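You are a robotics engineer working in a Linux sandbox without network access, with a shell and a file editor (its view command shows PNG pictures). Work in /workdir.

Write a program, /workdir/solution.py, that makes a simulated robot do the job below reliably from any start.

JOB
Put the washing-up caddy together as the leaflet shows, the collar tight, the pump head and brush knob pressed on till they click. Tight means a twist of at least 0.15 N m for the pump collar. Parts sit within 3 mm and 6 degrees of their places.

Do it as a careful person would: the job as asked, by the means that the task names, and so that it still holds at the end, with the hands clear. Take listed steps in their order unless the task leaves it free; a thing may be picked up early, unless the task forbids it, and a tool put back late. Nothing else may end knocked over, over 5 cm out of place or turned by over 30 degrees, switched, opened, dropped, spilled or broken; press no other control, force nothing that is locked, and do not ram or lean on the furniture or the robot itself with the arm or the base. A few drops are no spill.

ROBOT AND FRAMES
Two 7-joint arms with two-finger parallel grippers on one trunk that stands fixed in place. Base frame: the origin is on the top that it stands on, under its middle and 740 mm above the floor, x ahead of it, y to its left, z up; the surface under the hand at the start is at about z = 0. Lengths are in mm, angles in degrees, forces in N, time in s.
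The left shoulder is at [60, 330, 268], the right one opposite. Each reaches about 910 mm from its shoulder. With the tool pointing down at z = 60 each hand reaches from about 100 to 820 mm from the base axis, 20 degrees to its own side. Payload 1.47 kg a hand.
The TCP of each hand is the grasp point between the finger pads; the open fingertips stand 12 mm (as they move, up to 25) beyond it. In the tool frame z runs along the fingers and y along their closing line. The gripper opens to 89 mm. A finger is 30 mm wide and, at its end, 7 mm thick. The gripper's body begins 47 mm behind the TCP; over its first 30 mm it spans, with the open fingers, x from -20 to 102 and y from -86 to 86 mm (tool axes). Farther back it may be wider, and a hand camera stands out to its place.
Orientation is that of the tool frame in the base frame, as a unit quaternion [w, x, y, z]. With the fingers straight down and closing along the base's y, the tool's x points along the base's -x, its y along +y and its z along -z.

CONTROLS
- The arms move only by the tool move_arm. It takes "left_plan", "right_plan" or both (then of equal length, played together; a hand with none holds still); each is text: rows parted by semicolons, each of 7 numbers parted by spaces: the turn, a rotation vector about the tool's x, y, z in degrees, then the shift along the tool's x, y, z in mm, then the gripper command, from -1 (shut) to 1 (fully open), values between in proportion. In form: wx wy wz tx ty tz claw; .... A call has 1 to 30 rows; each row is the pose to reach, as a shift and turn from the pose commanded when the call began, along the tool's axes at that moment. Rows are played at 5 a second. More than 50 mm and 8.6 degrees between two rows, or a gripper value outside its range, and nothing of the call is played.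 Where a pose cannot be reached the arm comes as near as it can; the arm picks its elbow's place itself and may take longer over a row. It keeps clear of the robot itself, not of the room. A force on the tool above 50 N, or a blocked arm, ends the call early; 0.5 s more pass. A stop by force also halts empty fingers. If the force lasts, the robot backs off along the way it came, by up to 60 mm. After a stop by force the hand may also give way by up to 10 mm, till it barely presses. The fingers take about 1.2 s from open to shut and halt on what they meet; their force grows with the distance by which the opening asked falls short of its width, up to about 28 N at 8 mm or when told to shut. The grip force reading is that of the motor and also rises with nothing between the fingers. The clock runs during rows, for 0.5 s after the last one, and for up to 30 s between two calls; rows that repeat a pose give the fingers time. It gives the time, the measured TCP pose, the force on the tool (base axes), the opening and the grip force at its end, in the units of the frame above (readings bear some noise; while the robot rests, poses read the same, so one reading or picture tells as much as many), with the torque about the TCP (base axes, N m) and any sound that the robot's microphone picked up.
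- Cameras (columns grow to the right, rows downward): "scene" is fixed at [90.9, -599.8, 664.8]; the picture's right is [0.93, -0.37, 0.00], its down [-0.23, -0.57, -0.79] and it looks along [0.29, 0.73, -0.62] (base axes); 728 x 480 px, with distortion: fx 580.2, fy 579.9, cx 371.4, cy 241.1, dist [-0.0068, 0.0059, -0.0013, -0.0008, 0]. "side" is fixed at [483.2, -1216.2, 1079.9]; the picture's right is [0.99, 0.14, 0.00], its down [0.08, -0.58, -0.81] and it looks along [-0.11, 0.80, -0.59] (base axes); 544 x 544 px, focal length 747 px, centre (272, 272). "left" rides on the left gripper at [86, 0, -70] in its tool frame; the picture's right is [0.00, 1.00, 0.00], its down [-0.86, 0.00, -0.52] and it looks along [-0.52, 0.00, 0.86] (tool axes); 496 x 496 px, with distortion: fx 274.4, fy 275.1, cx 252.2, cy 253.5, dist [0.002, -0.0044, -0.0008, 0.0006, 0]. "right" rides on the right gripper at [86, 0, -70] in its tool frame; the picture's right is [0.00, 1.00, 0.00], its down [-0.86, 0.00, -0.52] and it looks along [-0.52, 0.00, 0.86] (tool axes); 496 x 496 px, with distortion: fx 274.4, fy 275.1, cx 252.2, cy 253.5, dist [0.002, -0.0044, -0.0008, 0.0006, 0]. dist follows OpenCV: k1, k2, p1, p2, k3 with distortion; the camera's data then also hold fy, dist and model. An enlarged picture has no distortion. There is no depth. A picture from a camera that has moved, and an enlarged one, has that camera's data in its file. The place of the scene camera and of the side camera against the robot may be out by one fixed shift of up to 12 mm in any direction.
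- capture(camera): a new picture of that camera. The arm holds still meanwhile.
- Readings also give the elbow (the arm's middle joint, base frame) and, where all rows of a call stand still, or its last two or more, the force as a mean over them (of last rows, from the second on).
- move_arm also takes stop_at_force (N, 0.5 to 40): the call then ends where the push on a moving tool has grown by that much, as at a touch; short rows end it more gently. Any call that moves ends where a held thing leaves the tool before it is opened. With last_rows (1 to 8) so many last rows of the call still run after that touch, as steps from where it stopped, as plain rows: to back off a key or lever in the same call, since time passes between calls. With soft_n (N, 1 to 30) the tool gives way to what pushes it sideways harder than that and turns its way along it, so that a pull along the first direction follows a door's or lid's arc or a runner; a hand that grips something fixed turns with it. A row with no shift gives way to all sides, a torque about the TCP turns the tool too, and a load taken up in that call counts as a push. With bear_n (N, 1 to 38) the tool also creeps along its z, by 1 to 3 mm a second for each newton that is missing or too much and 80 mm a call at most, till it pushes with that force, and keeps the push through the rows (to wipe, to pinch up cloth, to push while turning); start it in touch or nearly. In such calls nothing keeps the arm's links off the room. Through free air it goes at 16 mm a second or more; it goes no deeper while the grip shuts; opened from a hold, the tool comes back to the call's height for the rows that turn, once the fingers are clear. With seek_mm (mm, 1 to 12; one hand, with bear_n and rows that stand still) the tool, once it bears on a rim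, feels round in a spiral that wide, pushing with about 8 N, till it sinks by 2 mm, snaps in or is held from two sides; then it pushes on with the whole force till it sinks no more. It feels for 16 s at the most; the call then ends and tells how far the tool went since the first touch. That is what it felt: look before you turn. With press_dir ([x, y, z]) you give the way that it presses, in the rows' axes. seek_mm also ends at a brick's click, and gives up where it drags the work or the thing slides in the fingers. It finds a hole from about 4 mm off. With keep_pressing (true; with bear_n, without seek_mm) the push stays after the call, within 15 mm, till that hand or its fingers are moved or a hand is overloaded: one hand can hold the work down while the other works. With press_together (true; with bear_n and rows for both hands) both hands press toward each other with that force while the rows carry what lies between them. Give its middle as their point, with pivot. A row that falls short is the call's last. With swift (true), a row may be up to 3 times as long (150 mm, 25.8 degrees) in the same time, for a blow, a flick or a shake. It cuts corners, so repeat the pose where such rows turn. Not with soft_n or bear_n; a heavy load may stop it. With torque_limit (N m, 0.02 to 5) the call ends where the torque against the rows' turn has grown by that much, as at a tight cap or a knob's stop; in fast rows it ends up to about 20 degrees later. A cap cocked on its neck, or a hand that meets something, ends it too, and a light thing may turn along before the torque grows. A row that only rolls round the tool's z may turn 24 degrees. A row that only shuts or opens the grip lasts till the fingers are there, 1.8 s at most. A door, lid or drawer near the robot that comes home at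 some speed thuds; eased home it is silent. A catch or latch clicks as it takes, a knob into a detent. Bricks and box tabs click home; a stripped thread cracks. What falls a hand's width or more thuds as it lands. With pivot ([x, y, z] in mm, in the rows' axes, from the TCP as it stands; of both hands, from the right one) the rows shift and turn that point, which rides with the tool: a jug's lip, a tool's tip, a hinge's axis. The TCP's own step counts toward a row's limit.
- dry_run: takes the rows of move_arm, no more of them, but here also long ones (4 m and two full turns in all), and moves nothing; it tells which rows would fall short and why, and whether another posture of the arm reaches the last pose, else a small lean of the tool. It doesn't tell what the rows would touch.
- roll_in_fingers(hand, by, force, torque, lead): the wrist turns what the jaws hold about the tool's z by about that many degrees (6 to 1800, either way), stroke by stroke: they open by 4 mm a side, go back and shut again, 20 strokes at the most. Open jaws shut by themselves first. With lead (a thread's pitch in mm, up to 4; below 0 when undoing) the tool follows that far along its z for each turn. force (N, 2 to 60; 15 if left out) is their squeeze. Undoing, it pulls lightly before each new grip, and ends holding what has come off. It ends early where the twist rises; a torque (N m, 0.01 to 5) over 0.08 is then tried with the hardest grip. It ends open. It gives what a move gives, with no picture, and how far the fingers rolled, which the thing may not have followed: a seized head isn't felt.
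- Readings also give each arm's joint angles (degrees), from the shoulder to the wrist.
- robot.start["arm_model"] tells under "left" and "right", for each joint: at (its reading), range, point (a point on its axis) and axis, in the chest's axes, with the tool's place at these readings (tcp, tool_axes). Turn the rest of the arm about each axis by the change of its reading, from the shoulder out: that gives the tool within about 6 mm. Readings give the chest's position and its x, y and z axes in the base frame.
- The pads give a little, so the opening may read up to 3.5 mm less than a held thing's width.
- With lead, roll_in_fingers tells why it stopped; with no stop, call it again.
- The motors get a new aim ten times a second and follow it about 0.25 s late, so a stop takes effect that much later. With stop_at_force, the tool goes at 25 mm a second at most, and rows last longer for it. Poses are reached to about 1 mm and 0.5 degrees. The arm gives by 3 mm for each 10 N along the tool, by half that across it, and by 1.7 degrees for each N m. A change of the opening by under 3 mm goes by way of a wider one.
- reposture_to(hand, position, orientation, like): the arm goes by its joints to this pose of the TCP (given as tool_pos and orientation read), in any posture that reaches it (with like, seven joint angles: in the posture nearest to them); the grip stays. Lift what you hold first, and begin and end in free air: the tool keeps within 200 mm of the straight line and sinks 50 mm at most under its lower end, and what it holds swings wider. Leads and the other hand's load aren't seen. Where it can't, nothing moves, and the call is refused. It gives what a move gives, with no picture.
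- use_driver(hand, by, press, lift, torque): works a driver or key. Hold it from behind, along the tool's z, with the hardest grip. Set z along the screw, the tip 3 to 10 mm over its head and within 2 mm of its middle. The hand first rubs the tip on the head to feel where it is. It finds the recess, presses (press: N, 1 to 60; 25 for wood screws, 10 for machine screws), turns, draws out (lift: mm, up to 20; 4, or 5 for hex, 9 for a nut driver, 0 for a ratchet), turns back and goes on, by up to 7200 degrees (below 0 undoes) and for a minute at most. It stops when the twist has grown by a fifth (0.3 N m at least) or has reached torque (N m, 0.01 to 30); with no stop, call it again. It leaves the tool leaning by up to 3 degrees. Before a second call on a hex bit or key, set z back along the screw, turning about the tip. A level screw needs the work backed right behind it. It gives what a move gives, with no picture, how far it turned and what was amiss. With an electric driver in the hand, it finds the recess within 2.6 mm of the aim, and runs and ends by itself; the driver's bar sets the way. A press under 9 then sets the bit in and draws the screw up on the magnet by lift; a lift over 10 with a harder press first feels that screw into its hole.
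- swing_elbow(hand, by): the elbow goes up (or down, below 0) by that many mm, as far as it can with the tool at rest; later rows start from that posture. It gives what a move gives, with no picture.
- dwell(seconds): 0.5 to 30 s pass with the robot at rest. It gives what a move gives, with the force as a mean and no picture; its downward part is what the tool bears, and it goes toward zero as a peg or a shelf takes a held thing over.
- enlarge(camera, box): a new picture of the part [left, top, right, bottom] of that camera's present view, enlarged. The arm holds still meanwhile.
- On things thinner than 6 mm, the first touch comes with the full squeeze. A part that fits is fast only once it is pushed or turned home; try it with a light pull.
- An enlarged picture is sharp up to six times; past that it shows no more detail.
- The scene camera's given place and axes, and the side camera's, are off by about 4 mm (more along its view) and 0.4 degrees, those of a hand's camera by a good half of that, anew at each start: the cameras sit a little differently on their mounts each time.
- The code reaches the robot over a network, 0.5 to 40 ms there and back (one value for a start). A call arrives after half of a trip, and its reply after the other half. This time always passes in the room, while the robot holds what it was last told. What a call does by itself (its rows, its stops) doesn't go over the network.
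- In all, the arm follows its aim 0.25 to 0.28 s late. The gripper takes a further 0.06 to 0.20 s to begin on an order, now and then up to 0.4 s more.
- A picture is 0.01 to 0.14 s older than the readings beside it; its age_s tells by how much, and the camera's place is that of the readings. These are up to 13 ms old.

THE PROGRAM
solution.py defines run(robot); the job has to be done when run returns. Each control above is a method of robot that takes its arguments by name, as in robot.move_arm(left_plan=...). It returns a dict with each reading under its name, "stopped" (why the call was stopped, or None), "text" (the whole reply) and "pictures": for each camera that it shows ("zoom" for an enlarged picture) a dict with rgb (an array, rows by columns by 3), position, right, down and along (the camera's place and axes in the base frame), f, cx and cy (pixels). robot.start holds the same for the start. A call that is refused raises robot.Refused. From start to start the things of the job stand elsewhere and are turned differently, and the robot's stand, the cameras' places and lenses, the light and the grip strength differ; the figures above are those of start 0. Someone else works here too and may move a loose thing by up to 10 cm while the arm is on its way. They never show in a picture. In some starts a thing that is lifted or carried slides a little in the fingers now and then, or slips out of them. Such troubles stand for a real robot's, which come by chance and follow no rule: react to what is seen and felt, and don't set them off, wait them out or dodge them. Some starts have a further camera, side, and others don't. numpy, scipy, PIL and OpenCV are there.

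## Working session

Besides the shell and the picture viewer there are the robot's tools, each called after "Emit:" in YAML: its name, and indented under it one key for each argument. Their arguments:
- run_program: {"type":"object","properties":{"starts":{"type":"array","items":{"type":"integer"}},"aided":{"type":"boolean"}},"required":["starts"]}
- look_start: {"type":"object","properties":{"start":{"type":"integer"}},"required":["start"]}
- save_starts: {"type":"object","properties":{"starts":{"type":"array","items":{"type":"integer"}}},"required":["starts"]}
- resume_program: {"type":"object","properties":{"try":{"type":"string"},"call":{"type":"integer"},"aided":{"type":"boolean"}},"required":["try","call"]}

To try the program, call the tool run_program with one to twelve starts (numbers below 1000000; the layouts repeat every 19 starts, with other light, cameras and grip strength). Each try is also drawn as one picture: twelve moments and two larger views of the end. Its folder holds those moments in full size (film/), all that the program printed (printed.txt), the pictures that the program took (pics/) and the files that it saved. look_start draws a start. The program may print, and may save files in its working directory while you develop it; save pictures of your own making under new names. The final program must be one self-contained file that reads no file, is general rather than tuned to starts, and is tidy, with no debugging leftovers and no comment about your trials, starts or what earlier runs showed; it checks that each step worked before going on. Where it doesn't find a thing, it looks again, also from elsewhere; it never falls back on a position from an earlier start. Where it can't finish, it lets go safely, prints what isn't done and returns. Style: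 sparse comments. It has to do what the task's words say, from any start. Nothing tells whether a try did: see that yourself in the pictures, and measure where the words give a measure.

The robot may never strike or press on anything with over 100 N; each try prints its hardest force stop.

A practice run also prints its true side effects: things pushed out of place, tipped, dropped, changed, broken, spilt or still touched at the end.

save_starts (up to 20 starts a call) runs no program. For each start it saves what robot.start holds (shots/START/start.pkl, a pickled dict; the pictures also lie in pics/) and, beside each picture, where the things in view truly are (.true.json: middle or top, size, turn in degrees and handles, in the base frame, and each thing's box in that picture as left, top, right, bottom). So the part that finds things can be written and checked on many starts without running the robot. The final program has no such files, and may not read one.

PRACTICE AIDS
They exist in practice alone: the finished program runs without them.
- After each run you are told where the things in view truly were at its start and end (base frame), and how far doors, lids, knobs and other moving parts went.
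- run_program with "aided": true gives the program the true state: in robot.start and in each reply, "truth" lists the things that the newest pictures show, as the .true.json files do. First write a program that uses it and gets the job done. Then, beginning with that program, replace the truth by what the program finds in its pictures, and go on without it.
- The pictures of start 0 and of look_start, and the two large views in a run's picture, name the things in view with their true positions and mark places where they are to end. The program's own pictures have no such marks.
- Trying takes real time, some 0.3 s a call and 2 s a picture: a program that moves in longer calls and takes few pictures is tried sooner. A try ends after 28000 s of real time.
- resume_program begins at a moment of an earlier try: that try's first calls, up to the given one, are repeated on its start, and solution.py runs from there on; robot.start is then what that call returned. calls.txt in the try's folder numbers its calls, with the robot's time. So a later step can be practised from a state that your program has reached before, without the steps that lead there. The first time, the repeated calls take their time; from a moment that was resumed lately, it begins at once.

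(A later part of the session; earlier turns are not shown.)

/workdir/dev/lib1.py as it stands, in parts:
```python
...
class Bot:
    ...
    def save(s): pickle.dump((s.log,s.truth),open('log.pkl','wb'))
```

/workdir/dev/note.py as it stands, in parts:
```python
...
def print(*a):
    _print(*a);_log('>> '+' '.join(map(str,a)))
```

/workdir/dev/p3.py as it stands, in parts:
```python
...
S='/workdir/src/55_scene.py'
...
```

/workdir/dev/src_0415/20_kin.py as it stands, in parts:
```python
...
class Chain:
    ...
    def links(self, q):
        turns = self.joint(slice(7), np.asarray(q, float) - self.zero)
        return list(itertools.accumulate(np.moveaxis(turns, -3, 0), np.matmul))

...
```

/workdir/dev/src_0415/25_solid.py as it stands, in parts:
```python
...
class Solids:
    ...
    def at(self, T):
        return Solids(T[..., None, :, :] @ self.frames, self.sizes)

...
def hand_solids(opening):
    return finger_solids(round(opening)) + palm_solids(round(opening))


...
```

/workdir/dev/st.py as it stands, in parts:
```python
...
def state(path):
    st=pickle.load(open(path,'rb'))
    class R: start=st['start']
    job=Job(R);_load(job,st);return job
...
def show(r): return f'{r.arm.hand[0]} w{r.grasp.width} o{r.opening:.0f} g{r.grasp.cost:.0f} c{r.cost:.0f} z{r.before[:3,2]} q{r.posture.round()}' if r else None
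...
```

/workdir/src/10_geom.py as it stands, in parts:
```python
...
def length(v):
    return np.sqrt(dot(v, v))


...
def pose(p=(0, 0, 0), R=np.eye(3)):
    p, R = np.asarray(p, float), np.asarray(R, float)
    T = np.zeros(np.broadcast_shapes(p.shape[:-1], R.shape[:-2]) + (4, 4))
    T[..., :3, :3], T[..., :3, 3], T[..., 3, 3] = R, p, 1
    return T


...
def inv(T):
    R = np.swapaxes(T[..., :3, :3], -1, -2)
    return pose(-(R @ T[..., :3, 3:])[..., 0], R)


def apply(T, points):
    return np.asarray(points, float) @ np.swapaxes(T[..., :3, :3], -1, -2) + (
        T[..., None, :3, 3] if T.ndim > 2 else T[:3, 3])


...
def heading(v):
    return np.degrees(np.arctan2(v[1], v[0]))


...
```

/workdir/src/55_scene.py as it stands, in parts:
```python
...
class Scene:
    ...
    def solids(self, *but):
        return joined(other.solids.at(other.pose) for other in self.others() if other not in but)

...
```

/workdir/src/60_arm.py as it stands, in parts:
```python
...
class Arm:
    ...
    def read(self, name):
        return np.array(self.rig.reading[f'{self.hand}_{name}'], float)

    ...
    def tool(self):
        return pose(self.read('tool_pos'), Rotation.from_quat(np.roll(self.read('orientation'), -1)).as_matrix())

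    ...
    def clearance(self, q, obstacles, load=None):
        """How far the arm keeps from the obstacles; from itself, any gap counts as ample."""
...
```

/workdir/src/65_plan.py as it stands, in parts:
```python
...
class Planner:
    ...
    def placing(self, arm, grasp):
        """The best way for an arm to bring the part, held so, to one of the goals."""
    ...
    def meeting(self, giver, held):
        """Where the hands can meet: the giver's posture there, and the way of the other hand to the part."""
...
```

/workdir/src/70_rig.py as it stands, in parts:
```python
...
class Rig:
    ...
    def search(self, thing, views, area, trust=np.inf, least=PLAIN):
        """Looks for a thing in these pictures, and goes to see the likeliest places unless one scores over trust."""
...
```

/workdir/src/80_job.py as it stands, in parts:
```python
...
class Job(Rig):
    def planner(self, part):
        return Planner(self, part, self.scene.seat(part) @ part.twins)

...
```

```bash
cd /workdir && grep -n "rail" runs/036_start63/notes.txt | head -3; tail -75 runs/036_start63/notes.txt | cut -c1-190; ls runs/036_start63/s*.pkl | tr '\n' ' '; cat dev/t30.py dev/t32.py
```

```text
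5:#4 c52 96s search rail packing 0.70 [ 274.4 -149.8   -0. ] z[  0   0 100] x92
14:#13 c59 271s search rail 0.69 [ 354.4 -146.4    4. ] z[  0   0 100] x2
84:#77 c333 1295s pick rail 0.00 [ 354.3 -146.4  214.4] z[   0    0 -100] x-88 left w6 tilt0 c15
# c458 refused left [  21.  -68.   77.  169.   -2.   36. -122.] it found no way there; nothing moved
>> Trying again: the left arm finds no way to its work
# c459 refused left [  19.  -86.   89.  170.    6.   32. -163.] it found no way there; nothing moved
# c459 refused left [  21.  -84.   75.  169.   -0.   34. -159.] it found no way there; nothing moved
# c460 refused left [  16.  -87.  113.  172.   12.   28. -168.] it found no way there; nothing moved
# c460 refused left [  19.  -72.   91.  170.   -6.   37. -164.] it found no way there; nothing moved
# c460 refused left [  20.  -65.   79.  169.  -15.   41. -162.] it found no way there; nothing moved
# c461 refused left [  20.  -65.   79.  169.  -15.   41. -162.] it found no way there; nothing moved
# c461 refused left [  15.  -74.   65.  170.   -8.   36. -153.] it found no way there; nothing moved
# c462 refused left [  15.  -74.   65.  170.   -8.   36. -153.] it found no way there; nothing moved
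# c463 refused left [  15.  -74.   65.  170.   -8.   36. -153.] it found no way there; nothing moved
>> Trying again: the left arm finds no way to its work
>> Trying again: the left arm finds no way to its work
>> Trying again: the left arm finds no way to its work
# c463 refused left [  17.  -74.   85.  171.  -11.   33. -153.] it found no way there; nothing moved
# c463 refused left [  18.  -70.   74.  170.  -16.   37. -151.] it found no way there; nothing moved
# c464 refused left [  14.  -82.  108.  173.   -3.   27. -158.] it found no way there; nothing moved
# c464 refused left [  19.  -69.   89.  170.  -15.   36. -156.] it found no way there; nothing moved
# c464 refused left [  21.  -62.   79.  169.  -21.   41. -156.] it found no way there; nothing moved
# c465 refused left [  18.  -82.   85.  170.   -5.   32. -156.] it found no way there; nothing moved
# c466 refused left [  18.  -82.   85.  170.   -5.   32. -156.] it found no way there; nothing moved
# c466 refused left [  20.  -81.   78.  169.   -9.   33. -153.] it found no way there; nothing moved
>> Trying again: the left arm finds no way to its work
# c466 refused left [  12.  -74.  101.  172.  -25.   30. -143.] it found no way there; nothing moved
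# c466 refused left [  17.  -76.   85.  170.  -20.   32. -146.] it found no way there; nothing moved
# c466 refused left [  19.  -78.   78.  169.  -17.   33. -148.] it found no way there; nothing moved
# c466 refused left [   5.  -78.   80.  168.  -17.   18. -147.] it found no way there; nothing moved
# c466 refused left [  14.  -78.   75.  169.  -16.   27. -148.] it found no way there; nothing moved
# c467 refused left [  12.  -74.  101.  172.  -25.   30. -143.] it found no way there; nothing moved
# c467 refused left [  16.  -67.   82.  170.  -25.   36. -146.] it found no way there; nothing moved
# c467 refused left [  18.  -64.   73.  169.  -25.   39. -147.] it found no way there; nothing moved
>> Trying again: the left arm finds no way to its work
# c467 refused left [  22.  -57.   72.  169.  -11.   37. -149.] it found no way there; nothing moved
# c468 refused left [  15.  -85.  111.  173.    5.   27. -163.] it found no way there; nothing moved
# c468 refused left [  16.  -73.   89.  171.  -10.   30. -157.] it found no way there; nothing moved
# c468 refused left [  16.  -67.   78.  170.  -17.   31. -154.] it found no way there; nothing moved
# c469 refused left [  17.  -86.  105.  174.    3.   28. -168.] it found no way there; nothing moved
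# c469 refused left [  19.  -73.   82.  171.  -13.   32. -160.] it found no way there; nothing moved
# c469 refused left [  19.  -66.   71.  169.  -21.   34. -156.] it found no way there; nothing moved
>> Trying again: the left arm finds no way to its work
# c469 refused left [  29.  -76.   83.  172.   -3.   40. -144.] it found no way there; nothing moved
# c469 refused left [  25.  -68.   71.  170.  -16.   38. -148.] it found no way there; nothing moved
# c470 refused left [  25.  -68.   71.  170.  -16.   38. -148.] it found no way there; nothing moved
# c471 refused left [  22.  -75.   80.  170.  -12.   35. -161.] it found no way there; nothing moved
# c472 refused left [  22.  -75.   80.  170.  -12.   35. -161.] it found no way there; nothing moved
# c473 refused left [  22.  -75.   80.  170.  -12.   35. -161.] it found no way there; nothing moved
# c473 refused left [  23.  -71.   75.  169.  -19.   37. -157.] it found no way there; nothing moved
# c474 refused left [  18.  -82.   74.  170.  -18.   32. -168.] it found no way there; nothing moved
>> Trying again: the left arm finds no way to its work
# c475 refused left [  15.  -85.  111.  173.    5.   27. -163.] it found no way there; nothing moved
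# c475 refused left [  17.  -79.   89.  171.   -7.   22. -152.] it found no way there; nothing moved
# c475 refused left [  18.  -76.   78.  170.  -13.   19. -146.] it found no way there; nothing moved
# c475 refused left [  28.  -82.   78.  171.   -8.   44. -152.] it found no way there; nothing moved
# c475 refused left [  23.  -78.   72.  170.  -14.   30. -146.] it found no way there; nothing moved
# c476 refused left [  17.  -86.  105.  174.    3.   28. -168.] it found no way there; nothing moved
# c476 refused left [  19.  -79.   82.  171.  -10.   23. -155.] it found no way there; nothing moved
# c476 refused left [  19.  -75.   71.  169.  -17.   21. -148.] it found no way there; nothing moved
>> Trying again: the left arm finds no way to its work
# c478 refused left [  17.  -86.  105.  174.    3.   28. -168.] it found no way there; nothing moved
# c478 refused left [  24.  -81.   82.  171.  -17.   26. -143.] it found no way there; nothing moved
# c478 refused left [  28.  -78.   71.  170.  -28.   24. -131.] it found no way there; nothing moved
# c478 refused left [   9.  -65.   72.  173.   -7.   42. -158.] it found no way there; nothing moved
# c478 refused left [  20.  -71.   66.  171.  -22.   33. -139.] it found no way there; nothing moved
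# c479 refused left [  20.  -71.   66.  171.  -22.   33. -139.] it found no way there; nothing moved
>> Trying again: the left arm finds no way to its work
# c479 refused left [  21.  -78.   86.  171.  -15.   28. -145.] it found no way there; nothing moved
# c479 refused left [  24.  -75.   74.  170.  -25.   29. -135.] it found no way there; nothing moved
# c480 refused left [  24.  -75.   74.  170.  -25.   29. -135.] it found no way there; nothing moved
# c481 refused left [  14.  -84.   88.  170.   -2.   36. -141.] it found no way there; nothing moved
# c481 refused left [  14.  -83.   75.  169.   -8.   41. -129.] it found no way there; nothing moved
# c482 refused left [  15.  -84.   81.  170.   -6.   37. -144.] it found no way there; nothing moved
# c483 refused left [  15.  -84.   81.  170.   -6.   37. -144.] it found no way there; nothing moved
# c484 refused left [  15.  -84.   81.  170.   -6.   37. -144.] it found no way there; nothing moved
>> Trying again: the left arm finds no way to its work
>> Not done: rail
runs/036_start63/s107.pkl runs/036_start63/s121.pkl runs/036_start63/s139.pkl runs/036_start63/s149.pkl runs/036_start63/s162.pkl runs/036_start63/s173.pkl runs/036_start63/s188.pkl runs/036_start63/s206.pkl runs/036_start63/s213.pkl runs/036_start63/s216.pkl runs/036_start63/s217.pkl runs/036_start63/s227.pkl runs/036_start63/s239.pkl runs/036_start63/s253.pkl runs/036_start63/s261.pkl runs/036_start63/s269.pkl runs/036_start63/s281.pkl runs/036_start63/s292.pkl runs/036_start63/s307.pkl runs/036_start63/s318.pkl runs/036_start63/s333.pkl runs/036_start63/s345.pkl runs/036_start63/s348.pkl runs/036_start63/s361.pkl runs/036_start63/s368.pkl runs/036_start63/s388.pkl runs/036_start63/s389.pkl runs/036_start63/s402.pkl runs/036_start63/s410.pkl runs/036_start63/s411.pkl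 runs/036_start63/s421.pkl runs/036_start63/s428.pkl runs/036_start63/s429.pkl runs/036_start63/s440.pkl runs/036_start63/s447.pkl runs/036_start63/s453.pkl runs/036_start63/s458.pkl runs/036_start63/s463.pkl runs/036_start63/s466.pkl runs/036_start63/s467.pkl runs/036_start63/s469.pkl runs/036_start63/s474.pkl runs/036_start63/s476.pkl runs/036_start63/s479.pkl runs/036_start63/s484.pkl runs/036_start63/s59.pkl runs/036_start63/s67.pkl runs/036_start63/s70.pkl runs/036_start63/s71.pkl runs/036_start63/s82.pkl runs/036_start63/s89.pkl runs/036_start63/s96.pkl exec(open('/workdir/dev/st.py').read())
job=state(sys.argv[1]);S=job.scene;part=S.parts[int(sys.argv[2])];print(part.pose,part.sure);part.sure=True
P=job.planner(part);firsts=[]
for grasp in grasps(part):
    slip = grasp.cost - 0.7 * angle(grasp.tool[:3, 2], -Z)
    tools = P.taking(grasp) if slip < 130 else ()
    if len(tools): firsts.append((slip + 0.8 * angle(tools[:, :3, 2], -Z).min(), grasp))
print(len(firsts),len(P.seconds))
for own,g in sorted(firsts,key=lambda f:f[0])[:int(sys.argv[3])]:
    t0=time.time();partner=next(P.partners(g),None)
    print(round(own),g.width,g.tool[:3,3],g.tool[:3,2],g.tool[:3,1],partner and round(partner.cost),round(time.time()-t0,1))
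    if partner:
      for r in P.picks(g,job.arms):
        pl=P.placing(r.arm.other,partner)
        print('    ',show(r),'place',pl and round(pl.cost))
t0=time.time();print(show(P.direct()),show(P.indirect()),time.time()-t0)
# planning coverage for dropped parts
src=open('/workdir/dev/t12.py').read().split("if __name__")[0];exec(src)
rng=np.random.default_rng(int(os.environ.get('SEED',0)))
from scipy.spatial import ConvexHull
def settle(part,up):
    V=part.mesh.vertices;H=ConvexHull(V);n=-H.equations[:,:3]
    return n[np.argmax(n@unit(up))]
for idx in map(int,sys.argv[1:]):
  for rep in range(int(os.environ.get('R',3))):
    n=int(rng.integers(19));job=offline(n);S=job.scene
    for p in S.parts[:idx]: p.pose=S.seat(p);p.sure=True;S.fit(p)
    part=S.parts[idx]
    for up,sink in part.rests:
        if sink: continue
        u=settle(part,up);part.sure=False
        while True:
            R=rot(Z,rng.uniform(0,360))@align(u,Z);T=standing(part,R[None])[0]
            T=shifted(T,[rng.uniform(150,480),rng.uniform(-330,330),0])
            if part.solids.at(T).clearance(S.solids()+S.cloths+joined(a.column for a in job.arms))>12: break
        S.put(part,T);t0=time.time();P=job.planner(part);r=P.first()
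        s=f'{part.name:10s} L{n} up{u} at{part.middle[:2].round()} {show(r)}'
        if r:
            a=r.arm;job.reading[a.hand+'_width']=r.grasp.width;a.part=part;a.grasp=inv(r.grasp.tool);a.held_width=r.grasp.width;a.firm=r.grasp.firm;part.sure=False
            pl=a.firm and P.placing(a,a.held)
            if pl: s+=' direct'
            else: q,m=P.meeting(a,a.held);s+=' MEET '+(f'c{m.cost:.0f} g{m.grasp.cost:.0f} w{m.grasp.width}' if m else 'FAILS')
            a.part=None;job.reading[a.hand+'_width']=89
        print(s,f'{time.time()-t0:.0f}s',flush=True)
```

```bash
cd /workdir && sed -n '84,125p' runs/036_start63/notes.txt | cut -c1-190; grep -n -E "^c4(4[5-9]|5[0-9])" runs/036_start63/trace.txt | cut -c1-220
```

```text
#77 c333 1295s pick rail 0.00 [ 354.3 -146.4  214.4] z[   0    0 -100] x-88 left w6 tilt0 c15
#78 c341 1310s take rail 0.69 [ 354.5 -146.6    4. ] z[  0   0 100] x2
FORCED DROP rail at [312.5 -55.2 219.2]
>> Trying again: the rail slipped out of the fingers
#79 c356 1348s search rail 0.56 [306.8 -71.9  27. ] z[-99 -16   0] x34
#80 c361 1378s confirm rail 0.66 [303.1 -75.   15.4] z[-98 -13  14] x-117
#81 c361 1381s pick rail 83.17 [195.  -89.5 122.3] z[-14   5 -99] x-83 right w6 tilt90 c172
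#82 c364 1403s take rail 0.69 [305.4 -75.4  15.4] z[-98 -13  14] x-117
#83 c382 1454s parent base 0.63 d[ 0.2  0.5 -0. ] r[ 0. -0. -0.]
#84 c382 1455s in hand rail 0.36 d[17.1 -5.5 -0. ] r[ -0.9  -0.3 -15.6]
   c388 reposture_to stopped (right hand): the held thing left the tool; the commanded pose is now the measured one []
>> Trying again: the rail slipped out of the fingers
#85 c397 1497s search rail 0.79 [181.8 178.5   3. ] z[   0 -100    0] x15
#86 c402 1528s confirm rail 0.70 [182.1 181.1   3. ] z[   4 -100    0] x177
#87 c402 1534s pick rail 81.00 [186.7  58.5  95.2] z[   0    0 -100] x-178 left w6 tilt90 c173
#88 c406 1564s take rail 0.68 [183.7 182.    3. ] z[   1 -100    0] x119
   c411 reposture_to stopped (left hand): the held thing left the tool; the commanded pose is now the measured one []
>> Trying again: the rail slipped out of the fingers
#89 c416 1592s search rail 0.76 [167.2  61.1   3. ] z[ 90 -43   0] x-145
#90 c421 1625s confirm rail 0.74 [170.3  62.4   3.8] z[ 90 -43   0] x81
#91 c421 1628s pick rail 81.00 [281.3  11.1  96.5] z[   0   -1 -100] x-115 left w6 tilt90 c181
#92 c424 1651s take rail 0.74 [169.5  62.5   3.9] z[ 90 -43   0] x81
>> Trying again: the fingers did not close on the part
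#93 c435 1681s search rail 0.78 [169.7  63.6   3. ] z[ 90 -43   0] x45
#94 c440 1713s confirm rail 0.76 [169.3  63.2   3. ] z[ 90 -44   0] x67
#95 c440 1720s pick rail 81.00 [279.5   9.2  95.2] z[   0    0 -100] x64 left w6 tilt90 c173
#96 c443 1747s take rail 0.65 [172.5  61.6   3. ] z[ 90 -44   0] x52
# c449 refused left [  19.  -73.   71.  171.    4.   42. -145.] it found no way there; nothing moved
# c450 refused left [  19.  -73.   71.  171.    4.   42. -145.] it found no way there; nothing moved
# c451 refused left [  19.  -73.   71.  171.    4.   42. -145.] it found no way there; nothing moved
# c451 refused left [  20.  -69.   68.  170.    0.   42. -131.] it found no way there; nothing moved
# c451 refused left [  12.  -74.  101.  172.  -25.   30. -143.] it found no way there; nothing moved
# c451 refused left [  17.  -69.   83.  170.  -14.   36. -130.] it found no way there; nothing moved
# c451 refused left [  19.  -66.   74.  169.   -9.   39. -124.] it found no way there; nothing moved
# c452 refused left [  12.  -74.  101.  172.  -25.   30. -143.] it found no way there; nothing moved
# c452 refused left [  17.  -66.   81.  169.  -13.   36. -120.] it found no way there; nothing moved
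# c453 refused left [  17.  -66.   81.  169.  -13.   36. -120.] it found no way there; nothing moved
>> Trying again: the left arm finds no way to its work
# c454 refused left [  19.  -74.   88.  171.    1.   35. -140.] it found no way there; nothing moved
# c454 refused left [  21.  -68.   75.  170.   -4.   38. -127.] it found no way there; nothing moved
# c455 refused left [  21.  -68.   75.  170.   -4.   38. -127.] it found no way there; nothing moved
# c456 refused left [  17.  -86.  105.  174.    3.   28. -168.] it found no way there; nothing moved
445:c445 move_arm stop_at_force=5 | l [283.1, 8.6, 25.3] w19.8 F[-0.3, 0.6, 1.4]
446:c446 move_arm  | l [283.1, 8.6, 25.2] w6.1 F[0.5, 0.6, 1.0]
447:c447 move_arm  | l [283.1, 8.3, 85.9] w6.1 F[0.4, 0.1, -0.3]
448:c448 reposture_to hand=left like=[ 25. -25.  42. 153.   2.  39.  31.] | l [245.5, 17.6, 149.6] w6.1 F[0.4, -0.6, -1.2]
449:c449 reposture_to hand=left like=[ 22. -49.  57. 162.   3.  40. -57.] | l [246.5, 62.3, 178.0] w6.1 F[0.4, 0.7, -0.4]
450:c450 reposture_to hand=left like=[  21.  -61.   63.  166.    2.   41. -100.] | l [263.0, 95.2, 192.7] w6.1 F[0.3, 0.5, -0.8]
451:c451 reposture_to hand=left like=[  21.  -66.   66.  168.    1.   42. -121.] | l [273.5, 114.4, 202.8] w6.1 F[0.0, -0.2, -1.0]
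452:c452 reposture_to hand=left like=[ 22. -59.  62. 166.  -1.  42. -97.] | l [263.0, 95.8, 193.5] w6.1 F[0.4, 0.2, -0.9]
453:c453 reposture_to hand=left like=[  20.  -63.   71.  168.   -7.   39. -109.] | l [271.8, 97.5, 195.3] w6.1 F[0.5, -0.2, -1.3]
454:c454 reposture_to hand=left like=[  22.  -64.   64.  168.   -3.   42. -117.] | l [273.5, 114.6, 202.7] w6.1 F[-0.4, -0.4, -1.5]
455:c455 reposture_to hand=left like=[  22.  -65.   69.  169.   -6.   40. -121.] | l [272.2, 109.1, 202.5] w6.1 F[-0.1, 0.7, -0.5]
456:c456 reposture_to hand=left like=[  24.  -65.   62.  168.  -11.   44. -121.] | l [273.0, 109.9, 226.6] w6.1 F[-0.4, -0.6, -2.0]
457:c457 reposture_to hand=left like=[ 22. -59.  61. 166.  -1.  42. -97.] | l [263.3, 95.7, 192.7] w6.1 F[1.0, -0.8, -0.4]
458:c458 reposture_to hand=left like=[  21.  -65.   72.  168.   -1.   38. -115.] | l [264.0, 91.3, 195.5] w6.1 F[-0.1, -0.2, -0.4]
459:c459 reposture_to hand=left like=[  21.  -85.   64.  167.   -1.   36. -158.] | l [271.8, 81.7, 320.3] w6.1 F[-0.1, -0.5, -1.5]
```

```bash
cd /workdir && python dev/st.py 036_start62 30 && cp v/n.png v/n62.png && python dev/st.py 036_start67 33 && cp v/n.png v/n67.png && python - <<'E'
from PIL import Image
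a=Image.open('/workdir/v/n62.png');b=Image.open('/workdir/v/n67.png')
c=Image.new('RGB',(max(a.width,b.width),a.height+b.height));c.paste(a,(0,0));c.paste(b,(0,a.height));c.save('/workdir/v/n.png');print(c.size)
E
```

```text
(992, 992)
```

View /workdir/v/n.png

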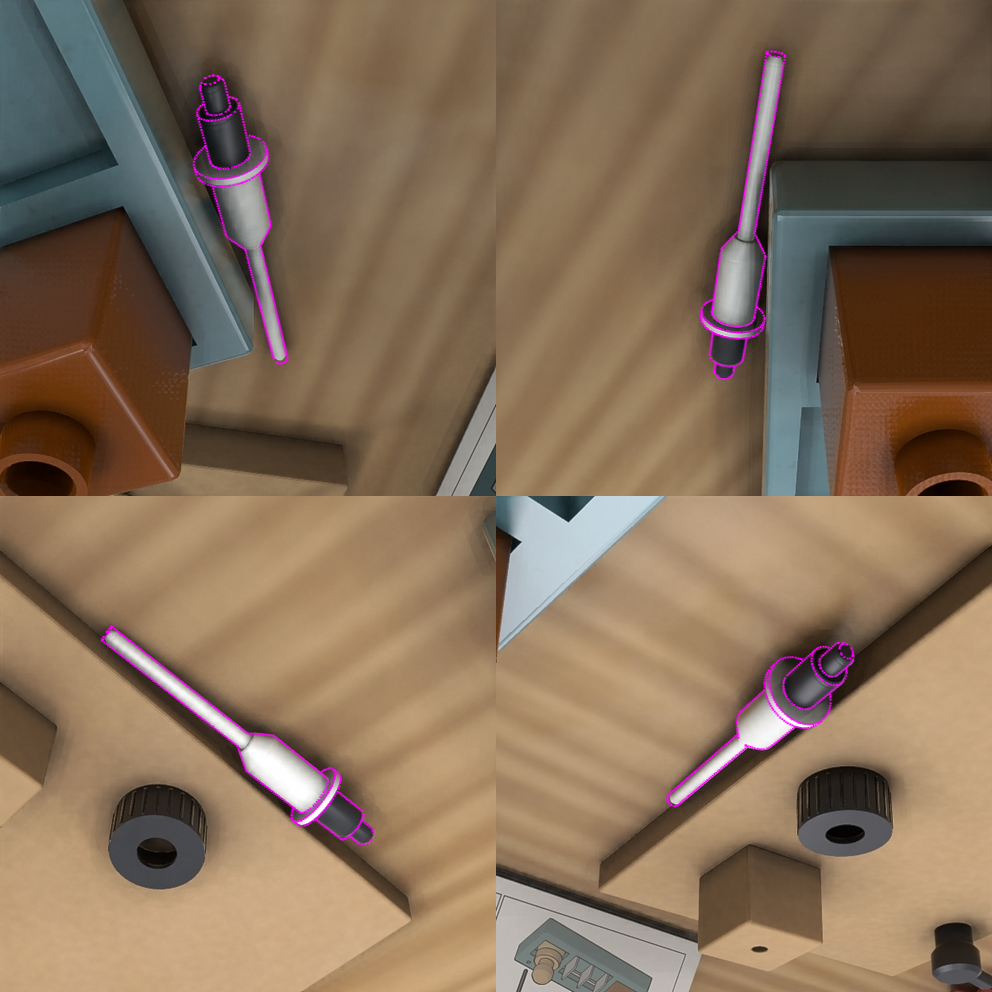

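```bash
cd /workdir && grep -E "^c(36[1-9]|37[0-9]|38[0-8]|40[5-9]|41[01]|42[4-8]) " runs/036_start63/trace.txt | cut -c1-220; grep "in hand" runs/036_start63/notes.txt | cut -c1-150; grep -E "rail" runs/036_start64/notes.txt | cut -c1-150
```

```text
c361 enlarge camera=right box=[140  88 363 311]
c362 move_arm  | r [276.8, -134.9, 225.0] w13.5 F[-0.4, 0.3, 0.0]
c363 reposture_to hand=right like=[ 48. -28.   7. 162.  15.  50. 127.] | r [194.9, -89.2, 122.3] w13.5 F[0.4, 0.4, 0.2]
c364 enlarge camera=right box=[  0  65 330 395]
c365 move_arm  | r [191.4, -89.0, 84.4] w13.5 F[-0.2, 0.2, -0.2]
c366 move_arm stop_at_force=5 | r [187.7, -86.1, 52.8] w13.5 F[-0.2, 0.6, -0.4]
c367 move_arm  | r [187.7, -86.1, 52.8] w5.9 F[-0.3, 0.1, -0.3]
c368 move_arm  | r [187.0, -86.6, 92.9] w5.9 F[0.0, -1.3, -0.2]
c369 reposture_to hand=right like=[ 46. -28.  11. 162.  18.  50. 126.] | r [187.5, -86.2, 118.4] w5.9 F[-0.6, -0.3, -1.0]
c370 reposture_to hand=right like=[ 42. -16.  26. 146. -25.  83.  78.] | r [249.2, -166.3, 180.1] w5.9 F[-0.1, -0.4, -1.1]
c371 reposture_to hand=right like=[ 38.  -4.  41. 130. -68. 117.  29.] | r [339.6, -112.7, 382.1] w5.9 F[0.1, -0.4, -0.8]
c372 reposture_to hand=right like=[ 36.  28.  56. 124. -92. 129.  39.] | r [338.6, 21.5, 297.7] w5.9 F[0.8, 0.6, -0.9]
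c373 reposture_to hand=right like=[  34.   60.   72.  118. -116.  141.   50.] | r [298.4, 109.6, 205.9] w5.9 F[0.2, 0.0, 0.8]
c374 reposture_to hand=right like=[  35.   62.   70.  118. -117.  142.   52.] | r [298.8, 109.4, 181.5] w5.9 F[-0.1, 0.2, 0.2]
c375 move_arm stop_at_force=5 | r [299.5, 109.5, 170.9] w5.9 F[-0.1, -0.2, -1.3]
c376 move_arm  | l [319.9, 500.5, 379.9] w88.9 F[-0.1, -0.5, -0.7]
c377 reposture_to hand=left like=[-47. -31.  -0. 120.  -0.  91.  87.] | l [270.4, 558.2, 379.9] w88.9 F[0.4, 1.2, -0.1]
c378 reposture_to hand=left like=[-42.  -4.  35. 112.  -6.  90.  32.] | l [431.2, 396.3, 269.0] w88.9 F[0.1, 0.7, -0.7]
c379 reposture_to hand=left like=[-36.  23.  71. 104. -11.  90. -23.] | l [432.5, 130.7, 226.7] w88.9 F[0.1, 0.6, 0.1]
c380 reposture_to hand=left like=[-36.  37.  71. 104. -11.  90. -23.] | l [420.1, 121.6, 183.5] w88.9 F[-1.2, -0.4, 0.1]
c381 enlarge camera=right box=[  0   0 496 496]
c382 enlarge camera=left box=[137  82 391 335]
c383 move_arm  | r [299.5, 109.4, 180.5] w5.9 F[-0.5, -0.1, -1.1]
c384 reposture_to hand=left like=[-35.  22.  68. 104. -10.  90. -24.] | l [432.3, 130.4, 227.6] w88.9 F[-0.5, 0.4, 0.6]
c385 reposture_to hand=left like=[-40.  -5.  34. 112.  -5.  90.  32.] | l [430.8, 396.1, 274.7] w88.9 F[0.2, -0.2, 0.4]
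c386 reposture_to hand=left like=[-46. -31.  -1. 120.  -0.  91.  87.] | l [269.7, 558.1, 379.5] w88.9 F[0.7, 0.6, 0.4]
c387 reposture_to hand=left like=[-33. -31.  -0. 121.  -0.  91.  87.] | l [319.9, 499.5, 379.9] w88.9 F[-0.1, -0.7, 0.7]
c388 reposture_to hand=right like=[ 38.  27.  55. 127. -72. 117.  43.] | r [300.5, 3.1, 196.7] w0.0 F[-0.9, 0.4, -0.2] STOP stopped (right hand): the held thing left the tool; the comm
c405 reposture_to hand=left like=[  65.  -20.    0.  161.    0.   39. -113.] | l [187.2, 58.4, 94.8] w20.0 F[-0.1, 0.5, 0.4]
c406 enlarge camera=left box=[173  75 496 398]
c407 move_arm  | l [183.7, 59.4, 56.7] w20.0 F[0.5, -0.3, 0.3]
c408 move_arm stop_at_force=5 | l [184.9, 60.0, 25.6] w20.0 F[0.6, -0.2, 1.9]
c409 move_arm  | l [184.9, 60.0, 25.6] w5.9 F[0.1, 0.0, -0.6]
c410 move_arm  | l [184.5, 59.7, 65.0] w5.9 F[-0.9, -0.1, -0.1]
c411 reposture_to hand=left like=[ 35. -45.  25. 161. -17.  48. -14.] | l [288.2, 102.3, 219.6] w0.0 F[-0.6, -0.6, 0.2] STOP stopped (left hand): the held thing left the tool; the comma
c424 enlarge camera=left box=[175  76 496 398]
c425 move_arm  | l [281.4, 10.4, 58.0] w20.0 F[-0.4, -0.5, -0.5]
c426 move_arm stop_at_force=5 | l [280.4, 9.6, 26.9] w20.0 F[-0.2, -0.3, -0.3]
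c427 move_arm  | l [281.4, 8.4, 30.3] w0.0 F[-0.4, 0.8, 7.3]
c428 move_arm  | l [281.3, 8.8, 30.4] w19.8 F[0.9, -0.8, -0.6]
#21 c96 495s in hand bottle 0.70 d[-0.1 -0.3 -2.5] r[-3.9  0.  -0. ]
#23 c102 531s in hand bottle 0.72 d[-0.7 -0.7 -0.7] r[-0.6 -0.   0.6]
#25 c120 605s in hand bottle 0.78 d[-1.3  7.4 -4.5] r[ 2.8  0.2 -0. ]
#27 c133 650s in hand bottle 0.79 d[0.2 0.  0.1] r[0. 0. 0.]
#33 c156 701s in hand pump 0.54 d[0.2 0.7 0.1] r[ 0.3 -0.2 -0. ]
#39 c182 779s in hand collar 0.69 d[0.3 0.6 0.1] r[-0.2  0.1 -0. ]
#53 c245 1052s in hand pump head 0.61 d[ 0.2 -0.8  0.1] r[-0.2 -1.6  1.1]
#60 c268 1127s in hand grate 0.64 d[-1.  -0.3 -6.5] r[-0.1  1.1 -0. ]
#62 c275 1155s in hand grate 0.64 d[ 0.1 -0.  -0. ] r[ 0.  -0.4 -0. ]
#68 c301 1216s in hand brush head 0.54 d[0.1 0.3 1.2] r[-0.6  0.3 -0. ]
#74 c327 1280s in hand knob 0.47 d[-0.2  0.5 -0.3] r[0.3 0.2 0. ]
#84 c382 1455s in hand rail 0.36 d[17.1 -5.5 -0. ] r[ -0.9  -0.3 -15.6]
#4 c52 120s search rail packing 0.76 [ 308.5 -214.3   -0. ] z[  0   0 100] x94
#13 c59 273s search rail 0.75 [ 388.  -208.3    4. ] z[  0   0 100] x4
#81 c353 1204s pick rail 0.00 [ 387.8 -208.3  214.4] z[   0    0 -100] x94 right w6 tilt0 c20
#82 c359 1215s take rail 0.63 [ 388.4 -207.8    4. ] z[  0   0 100] x4
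FORCED DROP rail at [ 394.  -113.   190.1]
>> Trying again: the rail slipped out of the fingers
#83 c371 1238s search rail 0.42 [ 438.5 -176.3    3. ] z[  0 100   0] x-89
#84 c376 1289s confirm rail 0.58 [ 387.3 -124.9   19.8] z[99  7  9] x130
#85 c376 1293s pick rail 78.00 [ 454.3 -174.4  120.5] z[ 10 -11 -99] x4 right w6 tilt90 c46
#86 c380 1321s take rail 0.63 [ 385.9 -125.5   19.8] z[99  7  9] x130
#87 c386 1340s hand over rail 0.00 [300.  104.3 294.3] z[  0 -71 -71] x-0 left w6 tilt0 c144
#88 c391 1351s in hand rail 0.25 d[-10.9 -15.2  37.4] r[-26.   4.  -8.]
#89 c407 1386s search rail 0.77 [135.7  46.7   3. ] z[72 69  0] x-177
#90 c411 1410s confirm rail 0.68 [136.2  47.5   3. ] z[71 71  0] x0
#91 c411 1416s pick rail 100.03 [215.  142.2  95.2] z[   0    0 -100] x-45 right w6 tilt90 c168
#92 c420 1445s take rail 0.60 [135.6  44.1   3. ] z[70 71  0] x86
#94 c435 1479s in hand rail 0.49 d[ 6.6 -0.9  0.4] r[-0.2 -2.7 -2.2]
#95 c437 1485s lowered rail 22.21 d[ 0.2 -0.8 22.2] r[ 0.3 -0.2 -0.2] 
#96 c439 1490s lowered rail 22.51 d[ 0.2 -0.6 22.5] r[-0.1 -0.  -0.2] 
#97 c441 1494s lowered rail 22.41 d[ 1.1  0.5 22.4] r[ 0.  -0.4 -0.2] 
#98 c443 1498s lowered rail 22.31 d[-0.2  1.2 22.3] r[-0.  -0.3 -0.1] 
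#99 c445 1503s lowered rail 22.21 d[ 0.5 -0.4 22.2] r[-0.1 -0.4 -0.2] 
#100 c447 1509s lowered rail 22.21 d[ 0.6  1.4 22.2] r[ 0.3 -0.3 -0.1] 
#101 c449 1513s lowered rail 21.31 d[-0.9  0.3 21.3] r[-0.2 -0.2 -0. ] 
#102 c451 1517s lowered rail 22.51 d[ 1.2 -1.  22.5] r[-0.1 -0.2 -0.1] 
#104 c454 1521s in hand rail 0.62 d[ 3.5 -0.8 -0.1] r[-0.7 -1.6  3.1]
#105 c456 1531s lowered rail 0.18 d[0.3 0.6 0.2] r[ 0.1 -0.1  0.1] 
#106 c460 1539s verify rail 0.66 d[0.2 0.6 0. ] r[0.5 1.2 0.2]
```

```bash
cd /workdir && cat > dev/t40.py <<'E'
exec(open('/workdir/dev/st.py').read())
import re
job=state('runs/036_start63/s453.pkl');a=job.arms[0]
print(a.chain.low,a.chain.high)
ok=[];bad=[]
for f in glob.glob('runs/0[23]*/trace.txt'):
    for l in open(f):
        m=re.search(r'reposture_to hand=(\w+) like=\[(.*?)\]',l)
        if m: ok.append(np.array(m[2].split(),float))
for f in glob.glob('runs/0[23]*/notes.txt'):
    for l in open(f):
        m=re.search(r'refused (\w+) \[(.*?)\] (.*)',l)
        if m: bad.append((f.split('/')[1],m[1],np.array(m[2].split(),float),m[3][:40]))
ok=np.array(ok);print(len(ok),np.histogram(ok[:,3],np.arange(150,182,2)))
import collections
c=collections.defaultdict(list)
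for r,h,q,t in bad: c[r].append((h,q,t))
for r in sorted(c): print(r,len(c[r]),c[r][0],'q4',sorted({int(x[1][3]) for x in c[r]}))
E
python dev/t40.py
```

```text
[-175. -116. -175.   -3. -175.  -95. -175.] [175. 118. 175. 181. 175. 178. 175.]
10051 (array([247, 212, 227, 263, 166, 168, 142, 110,  74,  78,  34,  20,  17,   6,   0]), array([150, 152, 154, 156, 158, 160, 162, 164, 166, 168, 170, 172, 174, 176, 178, 180]))
021_start3 3 ('right', array([ 58.,  32.,  22.,  82., -11., 103.,   2.]), 'it found no way there; nothing moved') q4 [82]
026_start3 1 ('right', array([ 74., -67.,   2., 115.,  18.,  87., -78.]), 'it found no way there; nothing moved') q4 [115]
029_start16 5 ('left', array([-17., -31., -16., 166., 169., -45., -33.]), 'it found no way there; nothing moved') q4 [158, 166]
029_start18 5 ('right', array([ -4., -54.,  -2., 103.,  -7., 115.,  35.]), 'it found no way there; nothing moved') q4 [103, 150, 176]
030_start12 10 ('left', array([-95.,   8.,  91., 164.,  84.,  83.,   2.]), 'it found no way there; nothing moved') q4 [152, 153, 161, 163, 164]
030_start14 3 ('left', array([  1., -30.,  13., 154., -59.,  12., -45.]), 'it found no way there; nothing moved') q4 [154, 156]
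030_start17 3 ('right', array([-22., -64.,  -4., 157.,  35., 110.,  62.]), 'it found no way there; nothing moved') q4 [157]
031_start11 1 ('right', array([104., -60.,  19., 119., -49., 140., -57.]), 'it found no way there; nothing moved') q4 [119]
031_start31 6 ('left', array([ -63.,  -23.,   57.,  158., -150.,  -55.,   -3.]), 'it found no way there; nothing moved') q4 [152, 153, 158]
032_start38 5 ('right', array([ -1., -36.,  53., 174., -58., -37., -53.]), 'it found no way there; nothing moved') q4 [125, 174]
032_start40 2 ('right', array([  48.,  -24.,  -16.,  163.,  -32.,   12., -112.]), 'it found no way there; nothing moved') q4 [163]
032_start43 17 ('right', array([ 35.,  16.,   9., 117., -72., -27., -17.]), 'it found no way there; nothing moved') q4 [110, 111, 112, 113, 115, 117, 148, 153, 155]
033_start44 2 ('left', array([ 91.,   7., -35., 139.,  95., -12., -82.]), 'it found no way there; nothing moved') q4 [139, 146]
033_start45 1 ('left', array([  35.,  -24.,    7.,  156., -102.,  -19.,   87.]), 'it found no way there; nothing moved') q4 [156]
033_start46 3 ('left', array([  7.,  -8.,  74., 114.,  -6.,  71., -77.]), 'it found no way there; nothing moved') q4 [114, 118]
033_start48 19 ('left', array([ 81.,  20.,  -2., 109., -15.,  88.,  94.]), 'it found no way there; nothing moved') q4 [109, 133, 135, 141, 142, 146, 147, 152]
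033_start49 8 ('left', array([  -7.,  -37.,  107.,  103.,  -12.,   91., -123.]), 'it found no way there; nothing moved') q4 [85, 92, 94, 103]
034_start50 5 ('left', array([ -33.,  -17.,   35.,  159., -158.,  -50., -167.]), 'it found no way there; nothing moved') q4 [152, 153, 159]
034_start52 1 ('left', array([ 24., -24.,  18., 150., -57.,  15.,  12.]), 'it found no way there; nothing moved') q4 [150]
035_start59 4 ('left', array([ -9., -11.,  11., 156., -48., -13.,  61.]), 'it found no way there; nothing moved') q4 [143, 149, 156]
036_start62 3 ('right', array([ 74., -69.,  45., 176.,  44.,  89., -24.]), 'it found no way there; nothing moved') q4 [176]
036_start63 82 ('left', array([  19.,  -73.,   71.,  171.,    4.,   42., -145.]), 'it found no way there; nothing moved') q4 [168, 169, 170, 171, 172, 173, 174]
036_start64 6 ('left', array([ 63., -24., -40., 154.,  95.,  -8., -63.]), 'it found no way there; nothing moved') q4 [146, 154, 172]
```

```bash
cd /workdir && cat > dev/t41.py <<'E'
exec(open('/workdir/dev/st.py').read())
job=state('runs/036_start63/s447.pkl');a=job.arms[0];S=job.scene
print(a.part.name,a.firm,a.joints,a.grasp.round(2), S.base.pose[:3,3],heading(S.base.pose[:3,0]))
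P=job.planner(a.part);r=P.placing(a,a.held);print(show(r))
if not r:
    q,m=P.meeting(a,a.held);print('meet',q,show(m))
for q in ([19,-73,71,171,4,42,-145],[21,-66,66,168,1,42,-121],[19,-66,74,169,-9,39,-124],[22,-65,69,169,-6,40,-121],[21,-85,64,167,-1,36,-158],[15,-84,81,170,-6,37,-144],[22,-57,72,169,-11,37,-149]):
    q=np.array(q,float);links=a.chain.links(q);tool=links[6]@a.chain.tool
    part=a.part.solids.at(a.grasp);hand=hand_solids(6)
    wrist=a.links[4].at(links[4])+a.links[5].at(links[5])
    print(q,tool[:3,3],'part',[float(part.at(inv(links[i])@tool).clearance(a.links[i],200).round()) for i in (1,3,4)],'hand',[float(hand.at(inv(links[i])@tool).clearance(a.links[i],200).round()) for i in (1,3,4)],
      'col',part.at(tool).clearance(a.column,200).round(),hand.at(tool).clearance(a.column,200).round(),wrist.clearance(a.column,200).round(),'wrist-upper',wrist.at(inv(links[1])).clearance(a.links[1],200).round(),'fore-col',a.links[3].at(links[3]).clearance(a.column,200).round(), 'wrist-shoulder',length(apply(links[4],a.chain.wrist)-a.chain.shoulder).round())
E
python dev/t41.py
```

```text
rail True [ 27.9  -0.6  27.4 143.9   0.6  36.7 118.7] [[  -0.    -1.    -0.     0. ]
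 [   0.     0.     1.  -122.7]
 [  -1.     0.     0.    22.2]
 [   0.     0.     0.     1. ]] [360.2  84.4  -0. ] 94.0473345792508
l w6.1 o16 g0 c79 z[1.  0.1 0. ] q[  12.  -74.  101.  172.  -25.   30. -143.]
[  19.  -73.   71.  171.    4.   42. -145.] [287.3 137.2 213.7] part [200.0, 200.0, 200.0] hand [93.0, 200.0, 25.0] col 200.0 115.0 82.0 wrist-upper 18.0 fore-col 131.0 wrist-shoulder 186.0
[  21.  -66.   66.  168.    1.   42. -121.] [271.3 109.5 206.2] part [200.0, 200.0, 200.0] hand [102.0, 200.0, 24.0] col 200.0 154.0 91.0 wrist-upper 32.0 fore-col 136.0 wrist-shoulder 201.0
[  19.  -66.   74.  169.   -9.   39. -124.] [280.  110.2 203.4] part [200.0, 200.0, 200.0] hand [99.0, 200.0, 24.0] col 200.0 136.0 84.0 wrist-upper 18.0 fore-col 135.0 wrist-shoulder 196.0
[  22.  -65.   69.  169.   -6.   40. -121.] [271.8 106.5 204. ] part [200.0, 200.0, 200.0] hand [99.0, 200.0, 24.0] col 200.0 143.0 83.0 wrist-upper 21.0 fore-col 134.0 wrist-shoulder 196.0
[  21.  -85.   64.  167.   -1.   36. -158.] [269.8  78.5 322.8] part [200.0, 200.0, 200.0] hand [105.0, 200.0, 26.0] col 200.0 142.0 95.0 wrist-upper 36.0 fore-col 142.0 wrist-shoulder 206.0
[  15.  -84.   81.  170.   -6.   37. -144.] [300.6 119.6 269.6] part [200.0, 200.0, 200.0] hand [99.0, 200.0, 25.0] col 200.0 134.0 84.0 wrist-upper 15.0 fore-col 139.0 wrist-shoulder 191.0
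[  22.  -57.   72.  169.  -11.   37. -149.] [259.1  95.8 167.4] part [200.0, 200.0, 200.0] hand [103.0, 200.0, 26.0] col 200.0 116.0 81.0 wrist-upper 17.0 fore-col 134.0 wrist-shoulder 196.0
```

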